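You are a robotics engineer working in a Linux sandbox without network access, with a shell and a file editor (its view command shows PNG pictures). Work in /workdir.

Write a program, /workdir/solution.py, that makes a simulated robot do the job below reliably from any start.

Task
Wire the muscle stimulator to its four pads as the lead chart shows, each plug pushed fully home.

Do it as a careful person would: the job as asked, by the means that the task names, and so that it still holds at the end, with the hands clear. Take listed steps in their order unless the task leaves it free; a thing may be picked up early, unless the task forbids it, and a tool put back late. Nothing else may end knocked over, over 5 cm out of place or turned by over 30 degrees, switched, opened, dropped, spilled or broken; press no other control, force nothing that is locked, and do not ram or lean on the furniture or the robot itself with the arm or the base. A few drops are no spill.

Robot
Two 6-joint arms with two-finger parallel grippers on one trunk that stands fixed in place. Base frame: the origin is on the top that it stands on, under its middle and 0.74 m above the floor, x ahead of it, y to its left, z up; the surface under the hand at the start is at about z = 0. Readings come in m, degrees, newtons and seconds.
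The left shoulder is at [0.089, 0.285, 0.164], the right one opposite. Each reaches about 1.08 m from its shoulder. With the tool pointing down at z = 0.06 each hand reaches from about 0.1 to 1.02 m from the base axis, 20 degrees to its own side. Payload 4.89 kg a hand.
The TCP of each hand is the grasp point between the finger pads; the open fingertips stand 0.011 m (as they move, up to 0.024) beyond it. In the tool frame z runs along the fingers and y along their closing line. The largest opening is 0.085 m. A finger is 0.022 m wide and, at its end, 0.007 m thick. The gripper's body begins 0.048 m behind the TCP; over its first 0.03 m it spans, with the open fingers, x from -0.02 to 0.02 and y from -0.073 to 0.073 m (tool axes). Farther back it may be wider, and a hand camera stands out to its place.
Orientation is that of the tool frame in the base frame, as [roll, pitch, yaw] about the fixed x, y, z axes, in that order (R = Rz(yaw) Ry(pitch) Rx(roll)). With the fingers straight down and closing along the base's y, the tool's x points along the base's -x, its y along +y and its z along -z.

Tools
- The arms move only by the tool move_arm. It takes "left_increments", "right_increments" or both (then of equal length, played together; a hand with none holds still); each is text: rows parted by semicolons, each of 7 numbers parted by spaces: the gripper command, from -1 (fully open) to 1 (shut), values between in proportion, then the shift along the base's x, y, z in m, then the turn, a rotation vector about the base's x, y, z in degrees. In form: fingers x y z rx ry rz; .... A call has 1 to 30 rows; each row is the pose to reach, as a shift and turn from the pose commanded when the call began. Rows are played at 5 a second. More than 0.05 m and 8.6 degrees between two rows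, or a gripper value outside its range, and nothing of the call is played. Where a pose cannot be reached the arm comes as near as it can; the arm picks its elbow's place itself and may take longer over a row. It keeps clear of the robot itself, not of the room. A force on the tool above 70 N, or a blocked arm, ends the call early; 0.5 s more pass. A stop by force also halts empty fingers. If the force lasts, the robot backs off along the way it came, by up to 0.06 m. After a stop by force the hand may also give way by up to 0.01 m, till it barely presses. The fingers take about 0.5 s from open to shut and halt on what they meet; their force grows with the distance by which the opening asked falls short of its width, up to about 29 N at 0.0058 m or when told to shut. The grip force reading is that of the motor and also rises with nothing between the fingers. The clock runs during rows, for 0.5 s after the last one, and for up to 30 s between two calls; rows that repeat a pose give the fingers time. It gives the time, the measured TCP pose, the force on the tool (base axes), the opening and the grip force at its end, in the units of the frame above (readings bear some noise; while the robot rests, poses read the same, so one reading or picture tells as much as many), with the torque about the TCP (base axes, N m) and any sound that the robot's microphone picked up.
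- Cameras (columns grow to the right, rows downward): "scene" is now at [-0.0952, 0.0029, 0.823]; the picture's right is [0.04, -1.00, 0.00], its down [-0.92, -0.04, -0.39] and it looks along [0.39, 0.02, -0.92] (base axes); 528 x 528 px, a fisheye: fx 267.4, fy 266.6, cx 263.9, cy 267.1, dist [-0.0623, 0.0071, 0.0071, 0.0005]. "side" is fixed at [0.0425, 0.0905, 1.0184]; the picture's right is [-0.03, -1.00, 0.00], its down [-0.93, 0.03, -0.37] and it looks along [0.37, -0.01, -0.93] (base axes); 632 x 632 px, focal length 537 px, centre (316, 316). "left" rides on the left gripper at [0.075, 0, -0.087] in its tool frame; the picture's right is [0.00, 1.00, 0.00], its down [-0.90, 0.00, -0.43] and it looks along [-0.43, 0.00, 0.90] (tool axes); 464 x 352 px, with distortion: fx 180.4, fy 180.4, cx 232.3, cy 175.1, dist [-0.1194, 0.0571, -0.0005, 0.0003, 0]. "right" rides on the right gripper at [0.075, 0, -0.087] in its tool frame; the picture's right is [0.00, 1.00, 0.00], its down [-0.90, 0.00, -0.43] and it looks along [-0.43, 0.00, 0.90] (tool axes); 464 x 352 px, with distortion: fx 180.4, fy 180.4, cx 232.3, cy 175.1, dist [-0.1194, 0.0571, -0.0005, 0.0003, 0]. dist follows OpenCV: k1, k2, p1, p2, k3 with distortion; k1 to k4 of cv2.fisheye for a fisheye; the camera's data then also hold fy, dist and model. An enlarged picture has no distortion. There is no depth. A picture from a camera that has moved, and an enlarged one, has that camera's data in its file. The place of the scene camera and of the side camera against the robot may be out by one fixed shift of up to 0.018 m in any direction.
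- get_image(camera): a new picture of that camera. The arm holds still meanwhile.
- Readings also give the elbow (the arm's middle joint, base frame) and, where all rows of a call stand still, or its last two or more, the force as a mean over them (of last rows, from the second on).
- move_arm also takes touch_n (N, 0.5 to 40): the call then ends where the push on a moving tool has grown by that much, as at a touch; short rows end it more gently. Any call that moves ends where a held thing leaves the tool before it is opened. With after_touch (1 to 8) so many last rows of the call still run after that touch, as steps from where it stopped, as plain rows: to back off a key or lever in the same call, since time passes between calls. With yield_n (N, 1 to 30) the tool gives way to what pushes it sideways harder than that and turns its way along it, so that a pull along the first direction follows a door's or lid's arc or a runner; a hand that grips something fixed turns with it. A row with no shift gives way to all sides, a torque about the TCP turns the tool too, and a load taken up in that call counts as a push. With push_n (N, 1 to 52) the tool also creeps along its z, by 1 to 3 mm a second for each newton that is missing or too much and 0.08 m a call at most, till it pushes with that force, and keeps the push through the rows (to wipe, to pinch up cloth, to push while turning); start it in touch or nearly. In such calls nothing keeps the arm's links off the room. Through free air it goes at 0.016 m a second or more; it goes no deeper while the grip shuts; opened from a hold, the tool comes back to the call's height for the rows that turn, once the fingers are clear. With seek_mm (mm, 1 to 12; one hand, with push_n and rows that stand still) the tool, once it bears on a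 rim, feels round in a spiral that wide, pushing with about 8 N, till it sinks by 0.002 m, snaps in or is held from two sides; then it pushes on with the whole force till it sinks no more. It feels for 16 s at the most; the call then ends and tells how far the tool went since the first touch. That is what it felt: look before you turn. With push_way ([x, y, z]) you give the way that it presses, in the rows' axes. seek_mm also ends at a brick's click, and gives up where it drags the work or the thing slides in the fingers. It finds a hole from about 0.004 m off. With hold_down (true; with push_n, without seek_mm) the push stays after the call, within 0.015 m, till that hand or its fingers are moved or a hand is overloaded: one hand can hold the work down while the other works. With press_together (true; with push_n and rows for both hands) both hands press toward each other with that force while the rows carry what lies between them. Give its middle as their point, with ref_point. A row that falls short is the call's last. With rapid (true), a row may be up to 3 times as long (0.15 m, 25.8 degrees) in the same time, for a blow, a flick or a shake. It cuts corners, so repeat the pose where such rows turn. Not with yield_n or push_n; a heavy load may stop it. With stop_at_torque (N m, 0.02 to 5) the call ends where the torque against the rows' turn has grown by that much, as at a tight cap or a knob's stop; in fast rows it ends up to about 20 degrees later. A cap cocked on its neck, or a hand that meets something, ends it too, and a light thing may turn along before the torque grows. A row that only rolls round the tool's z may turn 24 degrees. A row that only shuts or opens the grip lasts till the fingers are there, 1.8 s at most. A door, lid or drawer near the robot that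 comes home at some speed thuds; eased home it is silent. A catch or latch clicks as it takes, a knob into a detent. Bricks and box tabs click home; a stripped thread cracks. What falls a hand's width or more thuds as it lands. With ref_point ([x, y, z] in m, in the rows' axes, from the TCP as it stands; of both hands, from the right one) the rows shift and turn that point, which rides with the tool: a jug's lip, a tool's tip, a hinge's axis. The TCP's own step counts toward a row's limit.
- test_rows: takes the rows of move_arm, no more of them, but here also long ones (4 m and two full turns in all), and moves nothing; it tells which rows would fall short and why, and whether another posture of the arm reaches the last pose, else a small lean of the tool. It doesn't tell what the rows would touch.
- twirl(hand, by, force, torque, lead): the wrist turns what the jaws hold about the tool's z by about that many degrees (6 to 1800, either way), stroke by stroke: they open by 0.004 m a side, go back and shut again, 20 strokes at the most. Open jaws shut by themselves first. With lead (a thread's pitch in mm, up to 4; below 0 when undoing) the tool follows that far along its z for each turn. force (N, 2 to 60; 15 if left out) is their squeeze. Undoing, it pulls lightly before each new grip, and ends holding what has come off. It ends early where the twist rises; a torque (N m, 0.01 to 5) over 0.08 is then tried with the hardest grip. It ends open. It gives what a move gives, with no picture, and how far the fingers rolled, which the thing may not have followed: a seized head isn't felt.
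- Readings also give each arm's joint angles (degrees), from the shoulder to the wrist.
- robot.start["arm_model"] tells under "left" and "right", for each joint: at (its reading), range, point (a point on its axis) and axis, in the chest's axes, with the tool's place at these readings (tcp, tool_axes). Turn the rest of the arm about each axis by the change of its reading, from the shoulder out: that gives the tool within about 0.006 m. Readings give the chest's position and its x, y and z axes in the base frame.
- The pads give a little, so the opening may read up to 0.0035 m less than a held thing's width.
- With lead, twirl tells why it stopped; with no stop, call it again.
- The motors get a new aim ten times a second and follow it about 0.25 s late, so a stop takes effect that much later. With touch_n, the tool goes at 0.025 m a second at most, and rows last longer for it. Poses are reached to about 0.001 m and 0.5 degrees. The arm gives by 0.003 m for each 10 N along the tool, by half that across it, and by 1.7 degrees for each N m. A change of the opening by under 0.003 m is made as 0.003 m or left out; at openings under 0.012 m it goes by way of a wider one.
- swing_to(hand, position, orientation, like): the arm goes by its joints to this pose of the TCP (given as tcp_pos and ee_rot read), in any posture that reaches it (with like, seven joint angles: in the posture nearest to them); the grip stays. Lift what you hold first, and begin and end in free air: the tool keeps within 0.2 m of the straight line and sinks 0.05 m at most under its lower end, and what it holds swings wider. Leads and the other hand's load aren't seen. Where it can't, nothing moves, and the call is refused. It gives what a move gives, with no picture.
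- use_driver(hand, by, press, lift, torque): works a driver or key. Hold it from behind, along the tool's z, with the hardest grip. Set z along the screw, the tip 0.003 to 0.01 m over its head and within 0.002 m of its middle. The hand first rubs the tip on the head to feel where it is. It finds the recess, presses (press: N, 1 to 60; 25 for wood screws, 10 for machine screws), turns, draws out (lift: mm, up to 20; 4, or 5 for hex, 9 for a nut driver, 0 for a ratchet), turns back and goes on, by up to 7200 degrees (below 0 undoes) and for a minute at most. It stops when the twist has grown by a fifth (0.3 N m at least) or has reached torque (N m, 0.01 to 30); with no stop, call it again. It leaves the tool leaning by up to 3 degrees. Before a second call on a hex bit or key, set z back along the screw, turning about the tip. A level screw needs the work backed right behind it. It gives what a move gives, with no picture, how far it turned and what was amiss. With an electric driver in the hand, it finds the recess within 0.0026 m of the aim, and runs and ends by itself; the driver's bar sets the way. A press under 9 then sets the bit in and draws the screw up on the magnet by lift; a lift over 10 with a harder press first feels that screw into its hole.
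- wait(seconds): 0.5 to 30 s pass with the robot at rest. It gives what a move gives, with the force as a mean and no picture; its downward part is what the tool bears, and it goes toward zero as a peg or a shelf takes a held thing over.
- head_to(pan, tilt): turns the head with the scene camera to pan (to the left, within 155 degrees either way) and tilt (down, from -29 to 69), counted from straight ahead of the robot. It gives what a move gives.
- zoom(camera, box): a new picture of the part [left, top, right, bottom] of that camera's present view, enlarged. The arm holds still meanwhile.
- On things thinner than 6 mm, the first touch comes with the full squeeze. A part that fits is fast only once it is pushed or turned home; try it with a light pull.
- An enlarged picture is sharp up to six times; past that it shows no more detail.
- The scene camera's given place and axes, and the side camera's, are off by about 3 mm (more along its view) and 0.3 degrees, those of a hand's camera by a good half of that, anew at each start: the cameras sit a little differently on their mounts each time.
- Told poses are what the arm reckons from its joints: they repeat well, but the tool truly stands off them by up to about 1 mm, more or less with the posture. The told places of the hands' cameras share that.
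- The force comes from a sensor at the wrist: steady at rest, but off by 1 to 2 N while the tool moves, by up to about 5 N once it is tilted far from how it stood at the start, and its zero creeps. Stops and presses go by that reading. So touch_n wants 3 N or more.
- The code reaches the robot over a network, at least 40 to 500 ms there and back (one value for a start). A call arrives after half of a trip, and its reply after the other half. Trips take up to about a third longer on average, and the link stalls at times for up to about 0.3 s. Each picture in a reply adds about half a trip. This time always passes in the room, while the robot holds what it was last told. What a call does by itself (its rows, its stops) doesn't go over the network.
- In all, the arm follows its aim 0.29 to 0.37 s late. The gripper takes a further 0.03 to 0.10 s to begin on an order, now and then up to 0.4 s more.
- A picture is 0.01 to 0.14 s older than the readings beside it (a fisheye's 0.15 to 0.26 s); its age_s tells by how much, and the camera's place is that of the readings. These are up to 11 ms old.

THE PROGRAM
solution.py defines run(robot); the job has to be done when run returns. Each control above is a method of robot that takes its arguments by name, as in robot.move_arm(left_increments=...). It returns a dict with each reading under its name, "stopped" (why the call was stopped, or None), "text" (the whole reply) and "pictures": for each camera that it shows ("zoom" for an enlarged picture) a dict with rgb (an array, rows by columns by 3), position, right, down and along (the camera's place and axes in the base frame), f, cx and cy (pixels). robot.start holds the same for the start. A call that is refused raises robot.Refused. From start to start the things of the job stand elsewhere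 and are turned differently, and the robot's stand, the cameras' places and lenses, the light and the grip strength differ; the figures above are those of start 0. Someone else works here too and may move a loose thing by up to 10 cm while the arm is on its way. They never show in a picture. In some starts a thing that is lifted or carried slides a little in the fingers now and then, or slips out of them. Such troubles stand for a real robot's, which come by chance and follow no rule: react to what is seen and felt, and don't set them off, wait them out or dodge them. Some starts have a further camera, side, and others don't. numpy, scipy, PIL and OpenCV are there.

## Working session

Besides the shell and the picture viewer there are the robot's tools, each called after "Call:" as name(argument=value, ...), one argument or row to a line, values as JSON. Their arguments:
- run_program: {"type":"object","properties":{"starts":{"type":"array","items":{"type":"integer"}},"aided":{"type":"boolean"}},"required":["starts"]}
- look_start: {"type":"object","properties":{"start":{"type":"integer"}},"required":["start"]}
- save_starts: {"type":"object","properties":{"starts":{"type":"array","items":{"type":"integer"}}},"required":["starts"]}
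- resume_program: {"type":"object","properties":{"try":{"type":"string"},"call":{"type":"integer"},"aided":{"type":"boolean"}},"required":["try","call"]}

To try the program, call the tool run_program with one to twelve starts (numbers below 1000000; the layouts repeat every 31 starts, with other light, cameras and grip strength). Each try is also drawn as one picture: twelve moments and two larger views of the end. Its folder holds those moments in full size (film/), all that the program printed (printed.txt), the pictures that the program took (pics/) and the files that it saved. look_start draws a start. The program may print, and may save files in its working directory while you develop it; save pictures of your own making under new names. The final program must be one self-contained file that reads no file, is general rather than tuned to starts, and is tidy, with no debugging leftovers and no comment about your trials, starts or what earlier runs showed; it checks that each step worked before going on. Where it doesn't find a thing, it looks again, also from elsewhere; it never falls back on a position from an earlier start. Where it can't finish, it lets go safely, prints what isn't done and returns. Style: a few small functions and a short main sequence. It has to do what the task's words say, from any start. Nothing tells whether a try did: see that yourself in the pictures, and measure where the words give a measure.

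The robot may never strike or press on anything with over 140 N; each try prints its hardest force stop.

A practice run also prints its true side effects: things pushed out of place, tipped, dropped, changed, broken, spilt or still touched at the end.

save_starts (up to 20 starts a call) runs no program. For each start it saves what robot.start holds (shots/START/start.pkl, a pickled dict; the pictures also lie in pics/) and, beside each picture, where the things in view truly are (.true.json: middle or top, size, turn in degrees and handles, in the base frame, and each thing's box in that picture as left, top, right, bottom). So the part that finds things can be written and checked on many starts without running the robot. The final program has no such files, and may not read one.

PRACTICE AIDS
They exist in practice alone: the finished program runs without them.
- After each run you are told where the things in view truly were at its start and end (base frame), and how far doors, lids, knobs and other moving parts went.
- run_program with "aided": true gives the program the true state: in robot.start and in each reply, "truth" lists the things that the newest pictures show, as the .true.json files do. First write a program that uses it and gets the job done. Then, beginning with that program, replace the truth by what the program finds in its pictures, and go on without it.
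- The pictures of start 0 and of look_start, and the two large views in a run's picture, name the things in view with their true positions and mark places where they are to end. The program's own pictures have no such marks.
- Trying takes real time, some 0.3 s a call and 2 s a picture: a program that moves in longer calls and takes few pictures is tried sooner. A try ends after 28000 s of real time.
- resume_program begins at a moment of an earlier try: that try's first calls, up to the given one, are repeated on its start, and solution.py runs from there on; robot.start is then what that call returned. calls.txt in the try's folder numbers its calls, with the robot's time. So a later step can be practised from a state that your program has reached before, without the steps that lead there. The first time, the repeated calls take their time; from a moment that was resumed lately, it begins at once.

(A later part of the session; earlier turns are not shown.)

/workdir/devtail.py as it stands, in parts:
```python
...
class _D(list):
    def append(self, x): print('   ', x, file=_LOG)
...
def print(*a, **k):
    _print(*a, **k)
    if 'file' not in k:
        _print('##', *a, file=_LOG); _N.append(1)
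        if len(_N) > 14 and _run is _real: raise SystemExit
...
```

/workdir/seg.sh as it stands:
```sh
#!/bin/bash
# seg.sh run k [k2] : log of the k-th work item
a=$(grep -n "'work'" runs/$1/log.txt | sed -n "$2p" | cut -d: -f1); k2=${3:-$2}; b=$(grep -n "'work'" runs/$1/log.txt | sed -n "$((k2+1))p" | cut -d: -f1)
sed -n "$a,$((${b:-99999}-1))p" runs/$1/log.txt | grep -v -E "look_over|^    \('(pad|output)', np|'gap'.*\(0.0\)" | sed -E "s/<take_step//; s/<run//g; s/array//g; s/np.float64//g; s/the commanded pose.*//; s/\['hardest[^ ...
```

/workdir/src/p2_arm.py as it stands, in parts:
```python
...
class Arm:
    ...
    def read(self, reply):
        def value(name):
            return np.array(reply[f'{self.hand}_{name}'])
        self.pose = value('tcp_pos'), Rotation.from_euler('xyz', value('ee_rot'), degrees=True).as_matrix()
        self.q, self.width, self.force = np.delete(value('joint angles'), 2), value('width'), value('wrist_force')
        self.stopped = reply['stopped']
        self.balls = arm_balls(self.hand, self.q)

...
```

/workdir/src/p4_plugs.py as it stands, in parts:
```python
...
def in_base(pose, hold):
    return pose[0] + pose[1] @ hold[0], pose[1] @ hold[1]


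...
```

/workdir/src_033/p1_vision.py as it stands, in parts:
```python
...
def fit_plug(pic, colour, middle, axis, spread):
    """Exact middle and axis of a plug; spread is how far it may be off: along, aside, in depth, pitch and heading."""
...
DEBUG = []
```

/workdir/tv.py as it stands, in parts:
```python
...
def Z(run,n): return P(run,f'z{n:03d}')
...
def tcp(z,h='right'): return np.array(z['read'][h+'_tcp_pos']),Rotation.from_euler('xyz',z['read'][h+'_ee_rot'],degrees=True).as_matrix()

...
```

```bash
cd /workdir && W=170 ./seg.sh 033_start4 3 | head -48; grep -h "'plug'" -A1 runs/02[2-9]*/log.txt runs/03*/log.txt | grep -B1 "'hold'" | grep "'plug'" | sed -E 's/.*array\(\[(.*)\].*/\1/' | python -c "
import sys,numpy as np
a=np.array([eval(l) for l in sys.stdin]); print(len(a)); print(np.percentile(a,[1,5,50,95,99],axis=0).round(1)); print(np.sort(abs(a[:,3]))[-12:].round(1))"
```

```text
 ('work', 'green', ['pad'], 'plug_in', ([ 0.5325, 0.589 , 0. , 130. ]), ('pad', 'left', 48))
93 t208 travel<pick_plug<plug_in l [0.5469 0.2731 0.3295] [167, -32, 129] F [1.0, 0.5, -0.8] w 0.0258 0.1 
94 t211 travel<pick_plug<plug_in l [0.5857 0.5258 0.0852] [180, -48, 130] F [1.5, 0.5, -0.2] w 0.0258 0.0 
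95 z029 look<sight<pick_plug left real 250
96 t213 come_down<pick_plug<plug_in l [0.533 0.5628 0.0425] [180, -48, 100] F [1.3, 0.9, -0.9] w 0.0258 0.0 
97 t215 come_down<pick_plug<plug_in l [0.5312 0.5717 0.0246] [180, -48, 100] F [1.5, 1.1, -0.6] w 0.0258 0.0 
98 z030 look<pick_plug<plug_in left real 253
 ('plug', 0.72, ([-0.1374, -1.2075, -3.3549, 19.1746, 6.8399, 0.1718]))
 ('hold', ([-0.0062, 0. , 0.0261]), ([0.4273, 0. , 0.9041]))
99 t217 grip<take<pick_plug l [0.5312 0.5718 0.0246] [180, -48, 100] F [0.9, 1.0, -0.7] w 0.0119 41.2 
100 t218 pick_plug<plug_in l [0.5313 0.5717 0.1043] [180, -48, 100] F [0.8, 1.2, -1.0] w 0.0119 41.7 
101 z031 look<check_hold<pick_plug left real 258
 ('plug', 0.49, ([ 0.4142, -0.9969, 0.0185, -0.0005, -0.0971, 0.0745]))
 ('aside', 1.0, 0.9, 0.4)
102 t224 travel<carry<plug_in l [0.3071 0.3313 0.3267] [180, 28, 45] F [0.4, 0.0, 0.4] w 0.0119 41.9 
103 t225 travel<carry<plug_in l [0.2534 0.3024 0.1878] [180, 28, 45] F [-0.1, -0.2, 0.3] w 0.0119 41.5 
104 z032 look<carry<plug_in left real 273
 ('flat', (0.94), ([ 0.1784, 0.2221, -0.0009, -3.8393, 0.1554, -0.0615]))
105 t227 take_aim<plug_in l [0.2295 0.2764 0.1168] [180, 25, 45] F [0.5, 0.0, 0.0] w 0.0119 41.7 
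106 z033 look<take_aim<plug_in left real 277
 ('flat', (0.77), ([ 0.1787, 0.2221, -0.0006, -3.8532, 0.1635, -0.1133]))
107 z034 look<check_hold<plug_in left real 278
 ('plug', 0.55, ([-0.0096, 0.6985, 0.3685, -0.0342, -0.0365, 0.4908]))
 ('aside', 0.2, 0.25, -0.0)
108 t229 plug_in l [0.2294 0.2765 0.0822] [180, 25, 45] F [0.1, -0.8, 0.0] w 0.0119 42.0 
109 z035 look<cord_in_gap<shed_cords left real 280
110 t230 find_hole<plug_in l [0.2302 0.2766 0.079 ] [180, 25, 45] F [-0.2, -0.4, 0.0] w 0.0119 42.0 
111 t232 find_hole<plug_in l [0.2305 0.2767 0.0731] [180, 25, 45] F [-0.2, -0.2, 0.7] w 0.0119 42.3 row 10 (left hand): TOUCH; the 
 ('peck', (0, 0), 3.9, (([-0.006 , 0.0002, 0.0265]), ([0.4273, 0. , 0.9041])))
112 t234 push_home<plug_in l [0.231 0.277 0.073] [180, 26, 45] F [0.4, -0.3, 1.6] w 0.0119 41.5 row 5 (left hand): TOUCH; the c
 ('pushed', 3.9, ([-10.0824, 0.1535, -0.724 ]))
113 t235 grip<push_home<plug_in l [0.231 0.277 0.073] [180, 26, 45] F [0.0, -0.3, 0.0] w 0.0177 0.0 
114 t237 grip<push_home<plug_in l [0.23 0.277 0.0729] [180, 26, 45] F [0.1, -0.3, 0.1] w 0.0 33.9 
115 t240 push_home<plug_in l [0.23 0.276 0.0535] [180, 26, 45] F [0.0, -0.2, 0.0] w 0.0 34.4 
 ('pushed', 23.4, ([9.4176, 0.1552, 0.6902]))
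116 t241 grip<let_go<push_home l [0.23 0.276 0.0534] [180, 26, 45] F [0.3, -0.2, 0.2] w 0.0258 0.0 
117 t243 let_go<push_home<plug_in l [0.2428 0.2889 0.1498] [180, 25, 45] F [0.2, -1.4, -0.4] w 0.0258 0.0 
118 t247 travel<park<withdraw l [-0.0394 0.2133 0.672 ] [180, 0, 100] F [0.2, -0.1, 0.3] w 0.0258 0.0 
122 z039 look<check_seats<survey scene real 302
 ('flat', (0.94), ([ 0.1777, 0.2227, 0.0016, -3.9542, -0.3062, 0.0971]))
 ('seat', 'green', 0.01, 13.5, -0.02)
123 z040 look<check_seats<survey scene real 303
 ('flat', (1.0), ([ 0.3663, 0.4132, 0.0004, 10.1802, -0.2883, -0.0794]))
 ('seat', 'green', 0.59, -1.5, 0.59)
 ('pinch', 'left', ([ 0.279 , 0.2785, 0. , 90. ]), (0, 0), ([0.2417, 0.2997]), None)
 ('landing', (([ 0.54, 0.56, 0. , -135. ]), 180), (0.04291005741336672))
108
[[-4.4 -1.3 -5.6 -1.6 -4.3 -0.1]
 [-3.8 -0.8 -3.3 -0.8 -1.8 -0.1]
 [-1.   0.   1.   0.6 -0.1 -0. ]
 [ 0.9  0.9  3.8 18.   1.9  0.1]
 [ 1.5  1.2  5.6 19.2  2.8  0.2]]
[ 3.4  3.5  8.5 12.  17.5 18.  18.1 18.1 18.9 19.1 19.2 20.2]
```

```bash
cd /workdir && python - <<'E'
import re,glob,collections
# per insertion: pecks and pushes
for f in sorted(glob.glob('runs/02[3-9]*/log.txt')+glob.glob('runs/03[03]*/log.txt')):
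    cur=None; out=[]
    for l in open(f):
        if "'work'" in l:
            m=re.search(r"'(\w+)', \[.*\], '(\w+)'.*\('(\w+)', '(\w+)', (-?\d+)\)",l); cur=[f'{m[3][0]}{m[4][0]}{m[5]}'] if m and m[2]=='plug_in' else None
            if cur: out.append(cur)
        elif cur is not None:
            if m:=re.search(r"'peck', \(.*?\), ([-\d.]+)",l): cur.append('k'+m[1])
            if m:=re.search(r"'pushed', ([-\d.]+)",l): cur.append('P'+m[1])
    print(f[5:-8],' | '.join(' '.join(c) for c in out if len(c)>1))
E
```

```text
023_start10 
023_start11 
023_start14 
023_start2 
024_start10 
024_start11 
024_start14 
024_start2 
025_start10 
026_start10 
027_start10 
027_start14 
027_start19 
027_start6 
028_start1 
028_start14 
028_start6 
028_start8 
029_start6 
030_start14 ol16 k5.3 P14.4 | pl48 k4.9 P14.5 | pr48 k-1.4 k-1.6 k-1.2 k-1.4 k-1.1 k-1.5 k-1.5 k-1.8 k-1.7 k-1.6 k-1.9 k-1.9 k-1.9 k-1.8 | pr42 k4.9 P14.4 | ol-12 k3.0 | ol-20 k2.3 k-0.2 k-1.2 k0.6 k0.2 k-1.1 k-1.3 k6.1 P13.2 | pl48 k4.9 P9.5 P14.5 | pr48 k5.0 P14.5 | ol-12 k4.8 P14.6
030_start3 or-5 k0.0 k5.1 P3.7 P8.0 P13.1 | pr48 k4.9 P14.4 | pr42 k5.1 P10.3 P14.0 | ol7 k-0.1 k0.7 k-0.9 k-0.6 k-0.5 k5.3 P10.5 P15.3 | pr48 k4.9 P14.2 | or7 k1.6 k-0.8 k3.7 P8.3 P13.5 | ol7 k4.7 P13.1 | pr42 k4.9 P14.3
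030_start5 pr48 k0.8 k0.6 k4.7 P14.4 | ol-12 k1.9 k4.5 P9.5 P14.0 | pl48 k4.9 P16.2 | ol-12 k-0.5 k4.2 P14.9 | ol7 k5.1 P14.1 | pl48 k5.9 P14.9 | ol7 k4.7 P14.4 | pl48 k5.5 P11.2 P16.1
030_start6 pr48 k4.3 P15.0 | or-20 k5.4 P13.2 | pl48 k6.1 P10.6 P15.3 | ol16 k1.2 k0.3 k5.7 P18.0 | pl48 k0.1 k0.0 k1.3 k0.2 k0.0 k0.1 k4.6 P9.1 P15.6 | ol7 k4.5 P14.3 | ol-12 k2.0 k0.4 k1.3 k6.5 P17.1 | ol-12 k3.4 P9.5 P14.7 | pl42 k4.8 P14.0
033_start14 ol7 k5.1 P8.3 P8.3 P8.5 | pr48 k4.7 P14.8 | pr48 k5.5 P12.9 P12.6 P12.1 | ol-20 k4.7 P11.5 P14.9
033_start20 pr48 k4.4 P14.9 | pr48 k0.3 k-0.8 k3.9 P9.7 P14.6 | pr48 k2.2 k0.3 k2.1 k1.2 k1.6 k0.7 k1.4 k4.6 P14.6 | or-5 k4.3 P15.1 | pl48 k5.3 P14.8
033_start4 ol7 k5.0 P13.6 | pl48 k3.9 P3.9 P23.4 | pr36 k4.6 P14.8 | or7 k1.0 k-0.3 k3.6 P9.3 P14.0 | pl48 k5.5 P9.7 P14.7 | or7 k5.5 P13.1 | pr42 k3.5 P15.3 | or7 k5.7 P9.4 P13.8
033_start9 or-5 k5.4 P11.7 P12.9 P13.5 | pl36 k1.8 k0.7 k4.9 P14.7
```

```bash
cd /workdir && cat > hp.py <<'E'
from tv1 import *
import re
# compare held-plug fits with free pitch
rows=[]
for f in sorted(glob.glob('runs/02[7-9]*/log.txt')+glob.glob('runs/03[03]*/log.txt')):
    run=f[5:-8]; L=open(f).read().split('\n'); col=None
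    for i,l in enumerate(L):
        if m:=re.search(r"'work', '(\w+)'",l): col=m[1]
        if "('hold'" in l:
            pre=eval(re.search(r'array\((\[.*\])\)',L[i-1])[1]); hold=[np.array(eval(x)) for x in re.findall(r'array\((\[.*?\])\)',l)]
            j=next((j for j in range(i,i+6) if 'look<check_hold' in L[j]),None)
            if j is None: continue
            z=Z(run,int(re.search(r' z(\d+)',L[j])[1])); pose=tcp(z,z['cam']); mid,ax=in_base(pose,hold); out=[]
            for sp in ((0.004,0.003,0.0002,0.1,0.1),(0.004,0.003,0.003,8,0.1)):
                DEBUG.clear()
                try: m2,a2=fit_plug(z['pic'],col,mid,ax,sp)
                except Trouble: pass
                out.append((DEBUG[-1][1],DEBUG[-1][2][[0,2,3]].round(1).tolist()))
            k=next((k for k in range(j,len(L)) if "'work'" in L[k]),len(L)); seq=' '.join(x for l in L[j:k] for x in re.findall(r"'(?:peck', \(.*?\)|pushed'), ([-\d.]+)",l))
            print(run,z['cam'][0],col[:3],int(re.search(r' z(\d+)',L[j])[1]),'pre',round(pre[3]),out,seq[:50])
E
python hp.py
```

```text
027_start10 r gre 21 pre 1 [(0.76, [0.1, -0.1, 0.0]), (0.74, [0.3, -0.7, 1.8])] 1.5 0.7 1.7 5.0 17.2
027_start10 l gre 31 pre -1 [(0.67, [0.3, -0.3, -0.0]), (0.67, [-0.3, -1.6, 0.4])] 5.1 9.6 15.2
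027_start14 r gre 33 pre 2 [(0.73, [-0.1, -0.2, 0.0]), (0.72, [0.0, -0.9, 1.5])] 2.1 0.6 4.9 14.5
027_start14 r gre 43 pre 0 [(0.74, [-0.1, -0.2, -0.0]), (0.73, [-0.8, -1.1, 0.3])] 4.2 13.2
027_start19 r gre 38 pre 2 [(0.7, [0.4, -0.2, 0.0]), (0.69, [0.5, -0.6, 1.4])] 5.4 13.7
027_start6 l gre 28 pre 1 [(0.63, [-0.0, -0.1, 0.0]), (0.69, [0.2, -1.0, 4.4])] 4.9 10.8 15.5
028_start1 l gre 21 pre 1 [(0.67, [0.3, -0.2, -0.0]), (0.67, [0.7, -2.5, 4.2])] 0.8 0.3 4.8 17.0
028_start1 r gre 31 pre 1 [(0.72, [-0.2, -0.3, -0.0]), (0.72, [-0.6, -1.2, -0.6])] 4.0 13.8
028_start1 l red 54 pre 1 [(0.59, [0.2, -0.1, -0.0]), (0.61, [0.2, -0.3, -1.9])] 1.2 0.3 4.9 15.9
028_start1 r red 65 pre 0 [(0.76, [-0.3, -0.2, -0.0]), (0.77, [-0.6, -1.0, 0.1])] 1.0 3.5 6.1 13.7
028_start1 l blu 76 pre 0 [(0.71, [-0.2, 0.1, 0.0]), (0.77, [-0.2, 0.3, 2.9])] 4.5 10.3 16.0
028_start1 l blu 87 pre 0 [(0.67, [-0.5, -0.2, -0.1]), (0.72, [-1.6, -1.9, -0.9])] 4.6 14.2
028_start1 l yel 104 pre 1 [(0.78, [0.6, 0.1, 0.0]), (0.78, [0.6, 0.0, 2.7])] 5.4 19.2
028_start1 r yel 115 pre 0 [(0.73, [1.0, -0.2, -0.0]), (0.73, [0.8, -0.7, -0.3])] 4.6 14.9
028_start14 r gre 24 pre 1 [(0.67, [0.2, -0.0, 0.0]), (0.69, [0.3, -0.4, 3.5])] 5.0 15.0
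028_start14 r gre 44 pre 0 [(0.72, [0.4, -0.3, -0.0]), (0.7, [-0.5, -2.2, 1.1])] 5.2 15.6
028_start14 l red 55 pre 1 [(0.78, [0.4, -0.2, 0.0]), (0.74, [0.3, -1.2, 0.7])] 5.6 10.0 14.1
028_start14 l red 66 pre 18 [(0.73, [0.9, -0.2, -0.0]), (0.72, [0.6, -0.9, 0.1])] 
028_start14 l red 74 pre 18 [(0.78, [0.9, -0.3, -0.0]), (0.79, [0.6, -1.2, 1.0])] 
028_start14 l yel 101 pre -3 [(0.73, [0.1, 0.1, 0.0]), (0.76, [0.1, -0.1, 2.9])] 6.1 8.8 15.1
028_start14 r yel 112 pre 0 [(0.7, [0.2, -0.2, -0.0]), (0.7, [-0.8, -1.6, 0.6])] 4.2 13.5
028_start14 r blu 123 pre 1 [(0.73, [-0.2, 0.2, 0.0]), (0.73, [-0.2, 0.8, 2.2])] 5.5 11.6 13.5
028_start14 l blu 141 pre 0 [(0.65, [0.4, -0.0, -0.0]), (0.65, [0.7, 0.2, -1.8])] 4.6 14.8
028_start14 l red 206 pre -1 [(0.7, [0.2, -0.2, -0.0]), (0.69, [-1.2, -2.4, 0.3])] 1.5 0.6 1.9 1.4 1.5 0.4 0.5 1.7 -0.1 4.0
028_start6 l red 23 pre 1 [(0.69, [0.3, -0.0, 0.0]), (0.68, [0.4, -0.2, -0.1])] 4.8 10.4 15.5
028_start6 l red 33 pre 1 [(0.71, [0.5, -0.4, -0.0]), (0.32, [-3.6, -5.7, -8.1])] 
028_start6 l red 40 pre 1 [(0.74, [-0.0, -0.2, -0.0]), (0.35, [-5.1, -5.3, -14.2])] 6.3
028_start6 l blu 64 pre 1 [(0.73, [0.2, -0.1, 0.0]), (0.76, [0.4, -1.0, 4.2])] 1.1 -0.1 5.4 9.7 14.5
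028_start6 l blu 81 pre 18 [(0.67, [1.4, 0.1, 0.0]), (0.69, [1.5, 0.8, 1.1])] 
028_start6 l blu 89 pre 18 [(0.71, [-0.1, 0.0, 0.0]), (0.76, [0.1, 0.8, 2.1])] 
028_start6 l blu 103 pre 0 [(0.66, [-0.2, -0.2, -0.0]), (0.71, [-0.8, -1.4, 0.5])] 1.8 -0.1 5.5
028_start6 l yel 150 pre 1 [(0.74, [-0.1, -0.2, 0.0]), (0.74, [0.1, -1.2, 3.4])] 5.9 11.3 12.6 15.9
028_start6 l yel 167 pre 1 [(0.78, [-0.1, -0.2, -0.1]), (0.76, [0.3, 0.3, -1.5])] 
028_start6 l yel 175 pre 1 [(0.71, [-0.6, -0.2, -0.1]), (0.7, [-0.7, -0.4, -1.6])] 
028_start8 l red 24 pre 1 [(0.64, [0.2, -0.0, -0.0]), (0.64, [0.3, -0.4, -1.3])] 4.8 15.7
028_start8 l blu 39 pre 4 [(0.55, [0.3, -0.0, -0.0]), (0.55, [0.3, -0.1, -0.9])] 0.5 -0.2 4.0 13.8
028_start8 l blu 49 pre 1 [(0.63, [-0.6, -0.2, -0.0]), (0.66, [-2.4, -3.0, -0.7])] 3.9 13.4
028_start8 l yel 66 pre 2 [(0.48, [0.3, 0.1, -0.0]), (0.54, [0.3, 1.7, 20.6])] 2.0 0.5 1.3 4.6 14.5
028_start8 r yel 77 pre 0 [(0.7, [-0.0, -0.2, -0.0]), (0.7, [-0.3, -0.7, 0.4])] 4.9 11.4 13.6
028_start8 r gre 95 pre 1 [(0.7, [-0.1, -0.2, 0.0]), (0.7, [-0.0, -0.8, 1.1])] 1.4 0.3 4.3 12.2 12.8 12.9
028_start8 r red 112 pre -1 [(0.73, [-0.0, -0.1, -0.0]), (0.73, [-0.5, -1.0, 1.0])] 1.6 -0.1 4.0 9.8 14.5
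028_start8 r gre 123 pre 0 [(0.69, [-0.3, -0.3, -0.0]), (0.7, [-1.0, -1.9, 1.2])] 3.7 13.5
030_start14 l gre 24 pre 0 [(0.82, [1.8, -0.0, -0.0]), (0.82, [1.8, -0.1, -0.2])] 5.3 14.4
030_start14 l gre 39 pre 1 [(0.57, [0.3, 0.1, -0.0]), (0.6, [0.7, -1.5, 3.6])] 4.9 14.5
030_start14 r red 61 pre -2 [(0.44, [-1.2, -0.0, 0.0]), (0.46, [-0.6, -2.9, 2.3])] -1.4 -1.6 -1.2 -1.4 -1.1 -1.5 -1.5 -1.8 -1.7 -1.6 
030_start14 r red 76 pre 2 [(0.7, [0.1, -0.1, 0.0]), (0.71, [0.2, -0.9, -0.9])] 4.9 14.4
030_start14 l yel 107 pre 1 [(0.62, [0.3, -0.1, -0.0]), (0.62, [0.3, -0.1, -0.9])] 3.0
030_start14 l yel 118 pre 0 [(0.51, [-0.5, 0.1, 0.0]), (0.49, [0.2, 0.7, 0.2])] 2.3 -0.2 -1.2 0.6 0.2 -1.1 -1.3 6.1 13.2
030_start14 l yel 149 pre 12 [(0.72, [-0.7, -0.2, 0.0]), (0.61, [-0.8, 0.6, 8.0])] 4.9 9.5 14.5
030_start14 r blu 161 pre 1 [(0.71, [0.1, 0.1, 0.0]), (0.72, [0.1, 0.1, 1.5])] 5.0 14.5
030_start14 l blu 173 pre 0 [(0.74, [0.6, 0.0, -0.0]), (0.73, [1.7, 1.2, -1.5])] 4.8 14.6
030_start14 l red 196 pre 0 [(0.5, [0.1, 0.2, 0.0]), (0.54, [1.6, 2.3, 0.2])] 
030_start3 r gre 20 pre 0 [(0.7, [-0.2, -0.4, -0.1]), (0.69, [-1.8, -2.5, 0.4])] 0.0 5.1 3.7 8.0 13.1
030_start3 r gre 30 pre 2 [(0.69, [-0.1, -0.1, 0.0]), (0.64, [0.4, -2.5, 1.6])] 4.9 14.4
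030_start3 r red 42 pre 0 [(0.69, [-0.2, 0.1, 0.0]), (0.7, [-0.3, 0.7, 1.3])] 5.1 10.3 14.0
030_start3 l red 54 pre 0 [(0.68, [-0.4, -0.1, -0.0]), (0.67, [-0.5, -0.4, -0.1])] -0.1 0.7 -0.9 -0.6 -0.5 5.3 10.5 15.3
030_start3 r blu 71 pre 8 [(0.68, [-0.2, -0.4, 0.0]), (0.68, [0.1, -1.2, 2.8])] 4.9 14.2
030_start3 r blu 83 pre -2 [(0.67, [0.4, -0.3, -0.0]), (0.67, [-0.7, -2.7, 2.1])] 1.6 -0.8 3.7 8.3 13.5
030_start3 l yel 100 pre 1 [(0.71, [-0.2, -0.1, -0.0]), (0.71, [-0.4, -0.5, 0.2])] 4.7 13.1
030_start3 r yel 111 pre 1 [(0.7, [0.1, -0.1, 0.0]), (0.69, [0.0, -0.4, 2.0])] 4.9 14.3
030_start5 r red 19 pre 0 [(0.66, [-0.1, 0.1, 0.0]), (0.66, [-0.1, 0.4, 3.2])] 0.8 0.6 4.7 14.4
030_start5 l red 30 pre 0 [(0.73, [-0.2, -0.1, -0.0]), (0.72, [-0.6, -0.7, -0.4])] 
030_start5 l red 40 pre -1 [(0.71, [0.3, -0.0, -0.0]), (0.72, [-0.7, -1.1, 0.7])] 1.9 4.5 9.5 14.0
030_start5 l blu 57 pre 1 [(0.61, [0.0, 0.0, -0.0]), (0.69, [0.1, -0.3, 7.2])] 4.9 16.2
030_start5 l blu 69 pre 0 [(0.62, [0.6, -0.1, -0.0]), (0.61, [1.3, 0.7, -1.2])] -0.5 4.2 14.9
030_start5 l yel 80 pre 0 [(0.72, [-0.3, -0.1, -0.0]), (0.72, [-0.4, -0.3, -0.3])] 5.1 14.1
030_start5 l yel 97 pre 2 [(0.68, [-0.2, -0.2, 0.0]), (0.68, [-0.0, -1.1, 2.1])] 5.9 14.9
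030_start5 l gre 119 pre 0 [(0.76, [0.0, -0.3, -0.0]), (0.76, [-0.5, -1.3, 0.8])] 4.7 14.4
030_start5 l gre 130 pre 1 [(0.71, [0.3, -0.3, 0.0]), (0.72, [0.3, -1.4, 1.7])] 
030_start5 l gre 140 pre 2 [(0.67, [0.0, -0.1, 0.0]), (0.68, [0.2, -0.5, 3.2])] 5.5 11.2 16.1
030_start6 r gre 23 pre 0 [(0.73, [0.0, 0.1, 0.0]), (0.72, [0.1, -0.0, 2.8])] 4.3 15.0
030_start6 r gre 39 pre 0 [(0.36, [1.5, 0.1, 0.0]), (0.43, [1.5, 0.1, 2.6])] 5.4 13.2
030_start6 l red 50 pre 1 [(0.65, [0.2, -0.0, -0.0]), (0.62, [0.0, 0.7, -2.8])] 6.1 10.6 15.3
030_start6 l red 66 pre 1 [(0.76, [0.2, -0.3, -0.0]), (0.52, [-3.2, -8.3, -4.4])] 1.2 0.3 5.7 18.0
030_start6 l blu 77 pre 0 [(0.59, [-0.1, 0.0, -0.0]), (0.66, [-0.3, 1.2, 3.0])] 0.1 0.0 1.3 0.2 0.0 0.1 4.6 9.1 15.6
030_start6 l blu 89 pre 1 [(0.81, [0.0, 0.0, 0.0]), (0.81, [-0.1, -0.3, 1.0])] 4.5 14.3
030_start6 l yel 100 pre 1 [(0.78, [0.0, -0.1, -0.1]), (0.77, [-0.0, -0.2, -0.7])] 
030_start6 l yel 125 pre 0 [(0.29, [0.1, 0.0, 0.0]), (0.49, [-0.0, -0.3, 0.9])] 
030_start6 l yel 133 pre 1 [(0.73, [0.7, -0.2, -0.1]), (0.76, [1.7, 1.0, -2.5])] 
030_start6 l yel 141 pre 0 [(0.57, [1.7, 0.1, 0.0]), (0.57, [3.1, 2.3, 3.8])] 2.0 0.4 1.3 6.5 17.1
030_start6 l yel 166 pre 20 [(0.45, [1.3, -0.3, -0.0]), (0.48, [0.1, -3.4, -9.4])] 
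030_start6 l yel 174 pre 19 [(0.22, [0.8, -0.1, -0.0]), (0.32, [-1.1, -4.3, 9.9])] 
030_start6 l yel 188 pre 1 [(0.71, [0.3, -0.2, -0.0]), (0.7, [-0.8, -1.5, 0.1])] 3.4 9.5 14.7
030_start6 l yel 199 pre 1 [(0.76, [-0.2, -0.1, 0.0]), (0.76, [-0.1, -1.5, 2.7])] 4.8 14.0
033_start14 l gre 24 pre 0 [(0.73, [0.1, -0.3, -0.0]), (0.76, [-0.5, -1.7, 0.7])] 5.1 8.3 8.3 8.5
033_start14 r red 57 pre 2 [(0.71, [0.1, -0.2, 0.0]), (0.73, [0.2, -0.7, 1.4])] 4.7 14.8
033_start14 r blu 95 pre 1 [(0.67, [0.1, 0.0, 0.0]), (0.65, [0.3, -0.9, 2.7])] 5.5 12.9 12.6 12.1
033_start14 l blu 113 pre 0 [(0.69, [0.9, -0.2, -0.1]), (0.69, [1.4, 0.2, -1.6])] 4.7 11.5 14.9
033_start20 r red 31 pre 2 [(0.68, [0.0, -0.1, 0.0]), (0.68, [0.1, -0.4, 1.4])] 4.4 14.9
033_start20 r blu 57 pre 0 [(0.57, [-0.5, -0.0, -0.0]), (0.66, [-0.1, -2.5, 4.4])] 0.3 -0.8 3.9 9.7 14.6
033_start20 r gre 78 pre 1 [(0.64, [0.0, 0.0, -0.0]), (0.67, [0.9, -4.7, 4.7])] 2.2 0.3 2.1 1.2 1.6 0.7 1.4 4.6 14.6
033_start20 r gre 92 pre -1 [(0.72, [0.3, -0.2, -0.0]), (0.73, [-1.0, -2.0, 1.3])] 4.3 15.1
033_start20 l yel 109 pre 2 [(0.7, [0.0, 0.0, 0.0]), (0.69, [0.1, 0.1, 1.3])] 5.3 14.8
033_start4 l gre 21 pre 19 [(0.69, [0.5, -0.0, 0.0]), (0.69, [0.5, 0.2, 0.8])] 5.0 13.6
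033_start4 l gre 31 pre 19 [(0.49, [0.4, 0.0, -0.0]), (0.62, [-2.6, 4.6, 0.8])] 3.9 3.9 23.4
033_start4 r red 48 pre 0 [(0.72, [0.1, 0.0, 0.0]), (0.72, [0.1, 0.9, 2.5])] 4.6 14.8
033_start4 r red 60 pre -1 [(0.7, [0.5, -0.0, 0.0]), (0.7, [0.1, -0.9, 1.8])] 1.0 -0.3 3.6 9.3 14.0
033_start4 l blu 77 pre 0 [(0.74, [0.2, 0.1, 0.0]), (0.76, [0.2, 0.2, 2.9])] 5.5 9.7 14.7
033_start4 r blu 95 pre 0 [(0.74, [0.6, -0.3, -0.0]), (0.76, [0.1, -1.3, -0.0])] 5.5 13.1
033_start4 r yel 112 pre 0 [(0.74, [0.2, 0.1, 0.0]), (0.76, [0.2, 0.2, 2.9])] 3.5 15.3
033_start4 r yel 124 pre -1 [(0.79, [-0.1, -0.0, 0.0]), (0.8, [-0.2, -0.4, 1.0])] 5.7 9.4 13.8
033_start9 r gre 25 pre 0 [(0.84, [0.4, -0.1, -0.0]), (0.83, [-0.3, -1.1, 0.6])] 5.4 11.7 12.9 13.5
033_start9 l gre 35 pre 1 [(0.74, [-0.1, 0.0, 0.0]), (0.72, [-0.2, 0.1, 1.6])] 1.8 0.7 4.9 14.7
```

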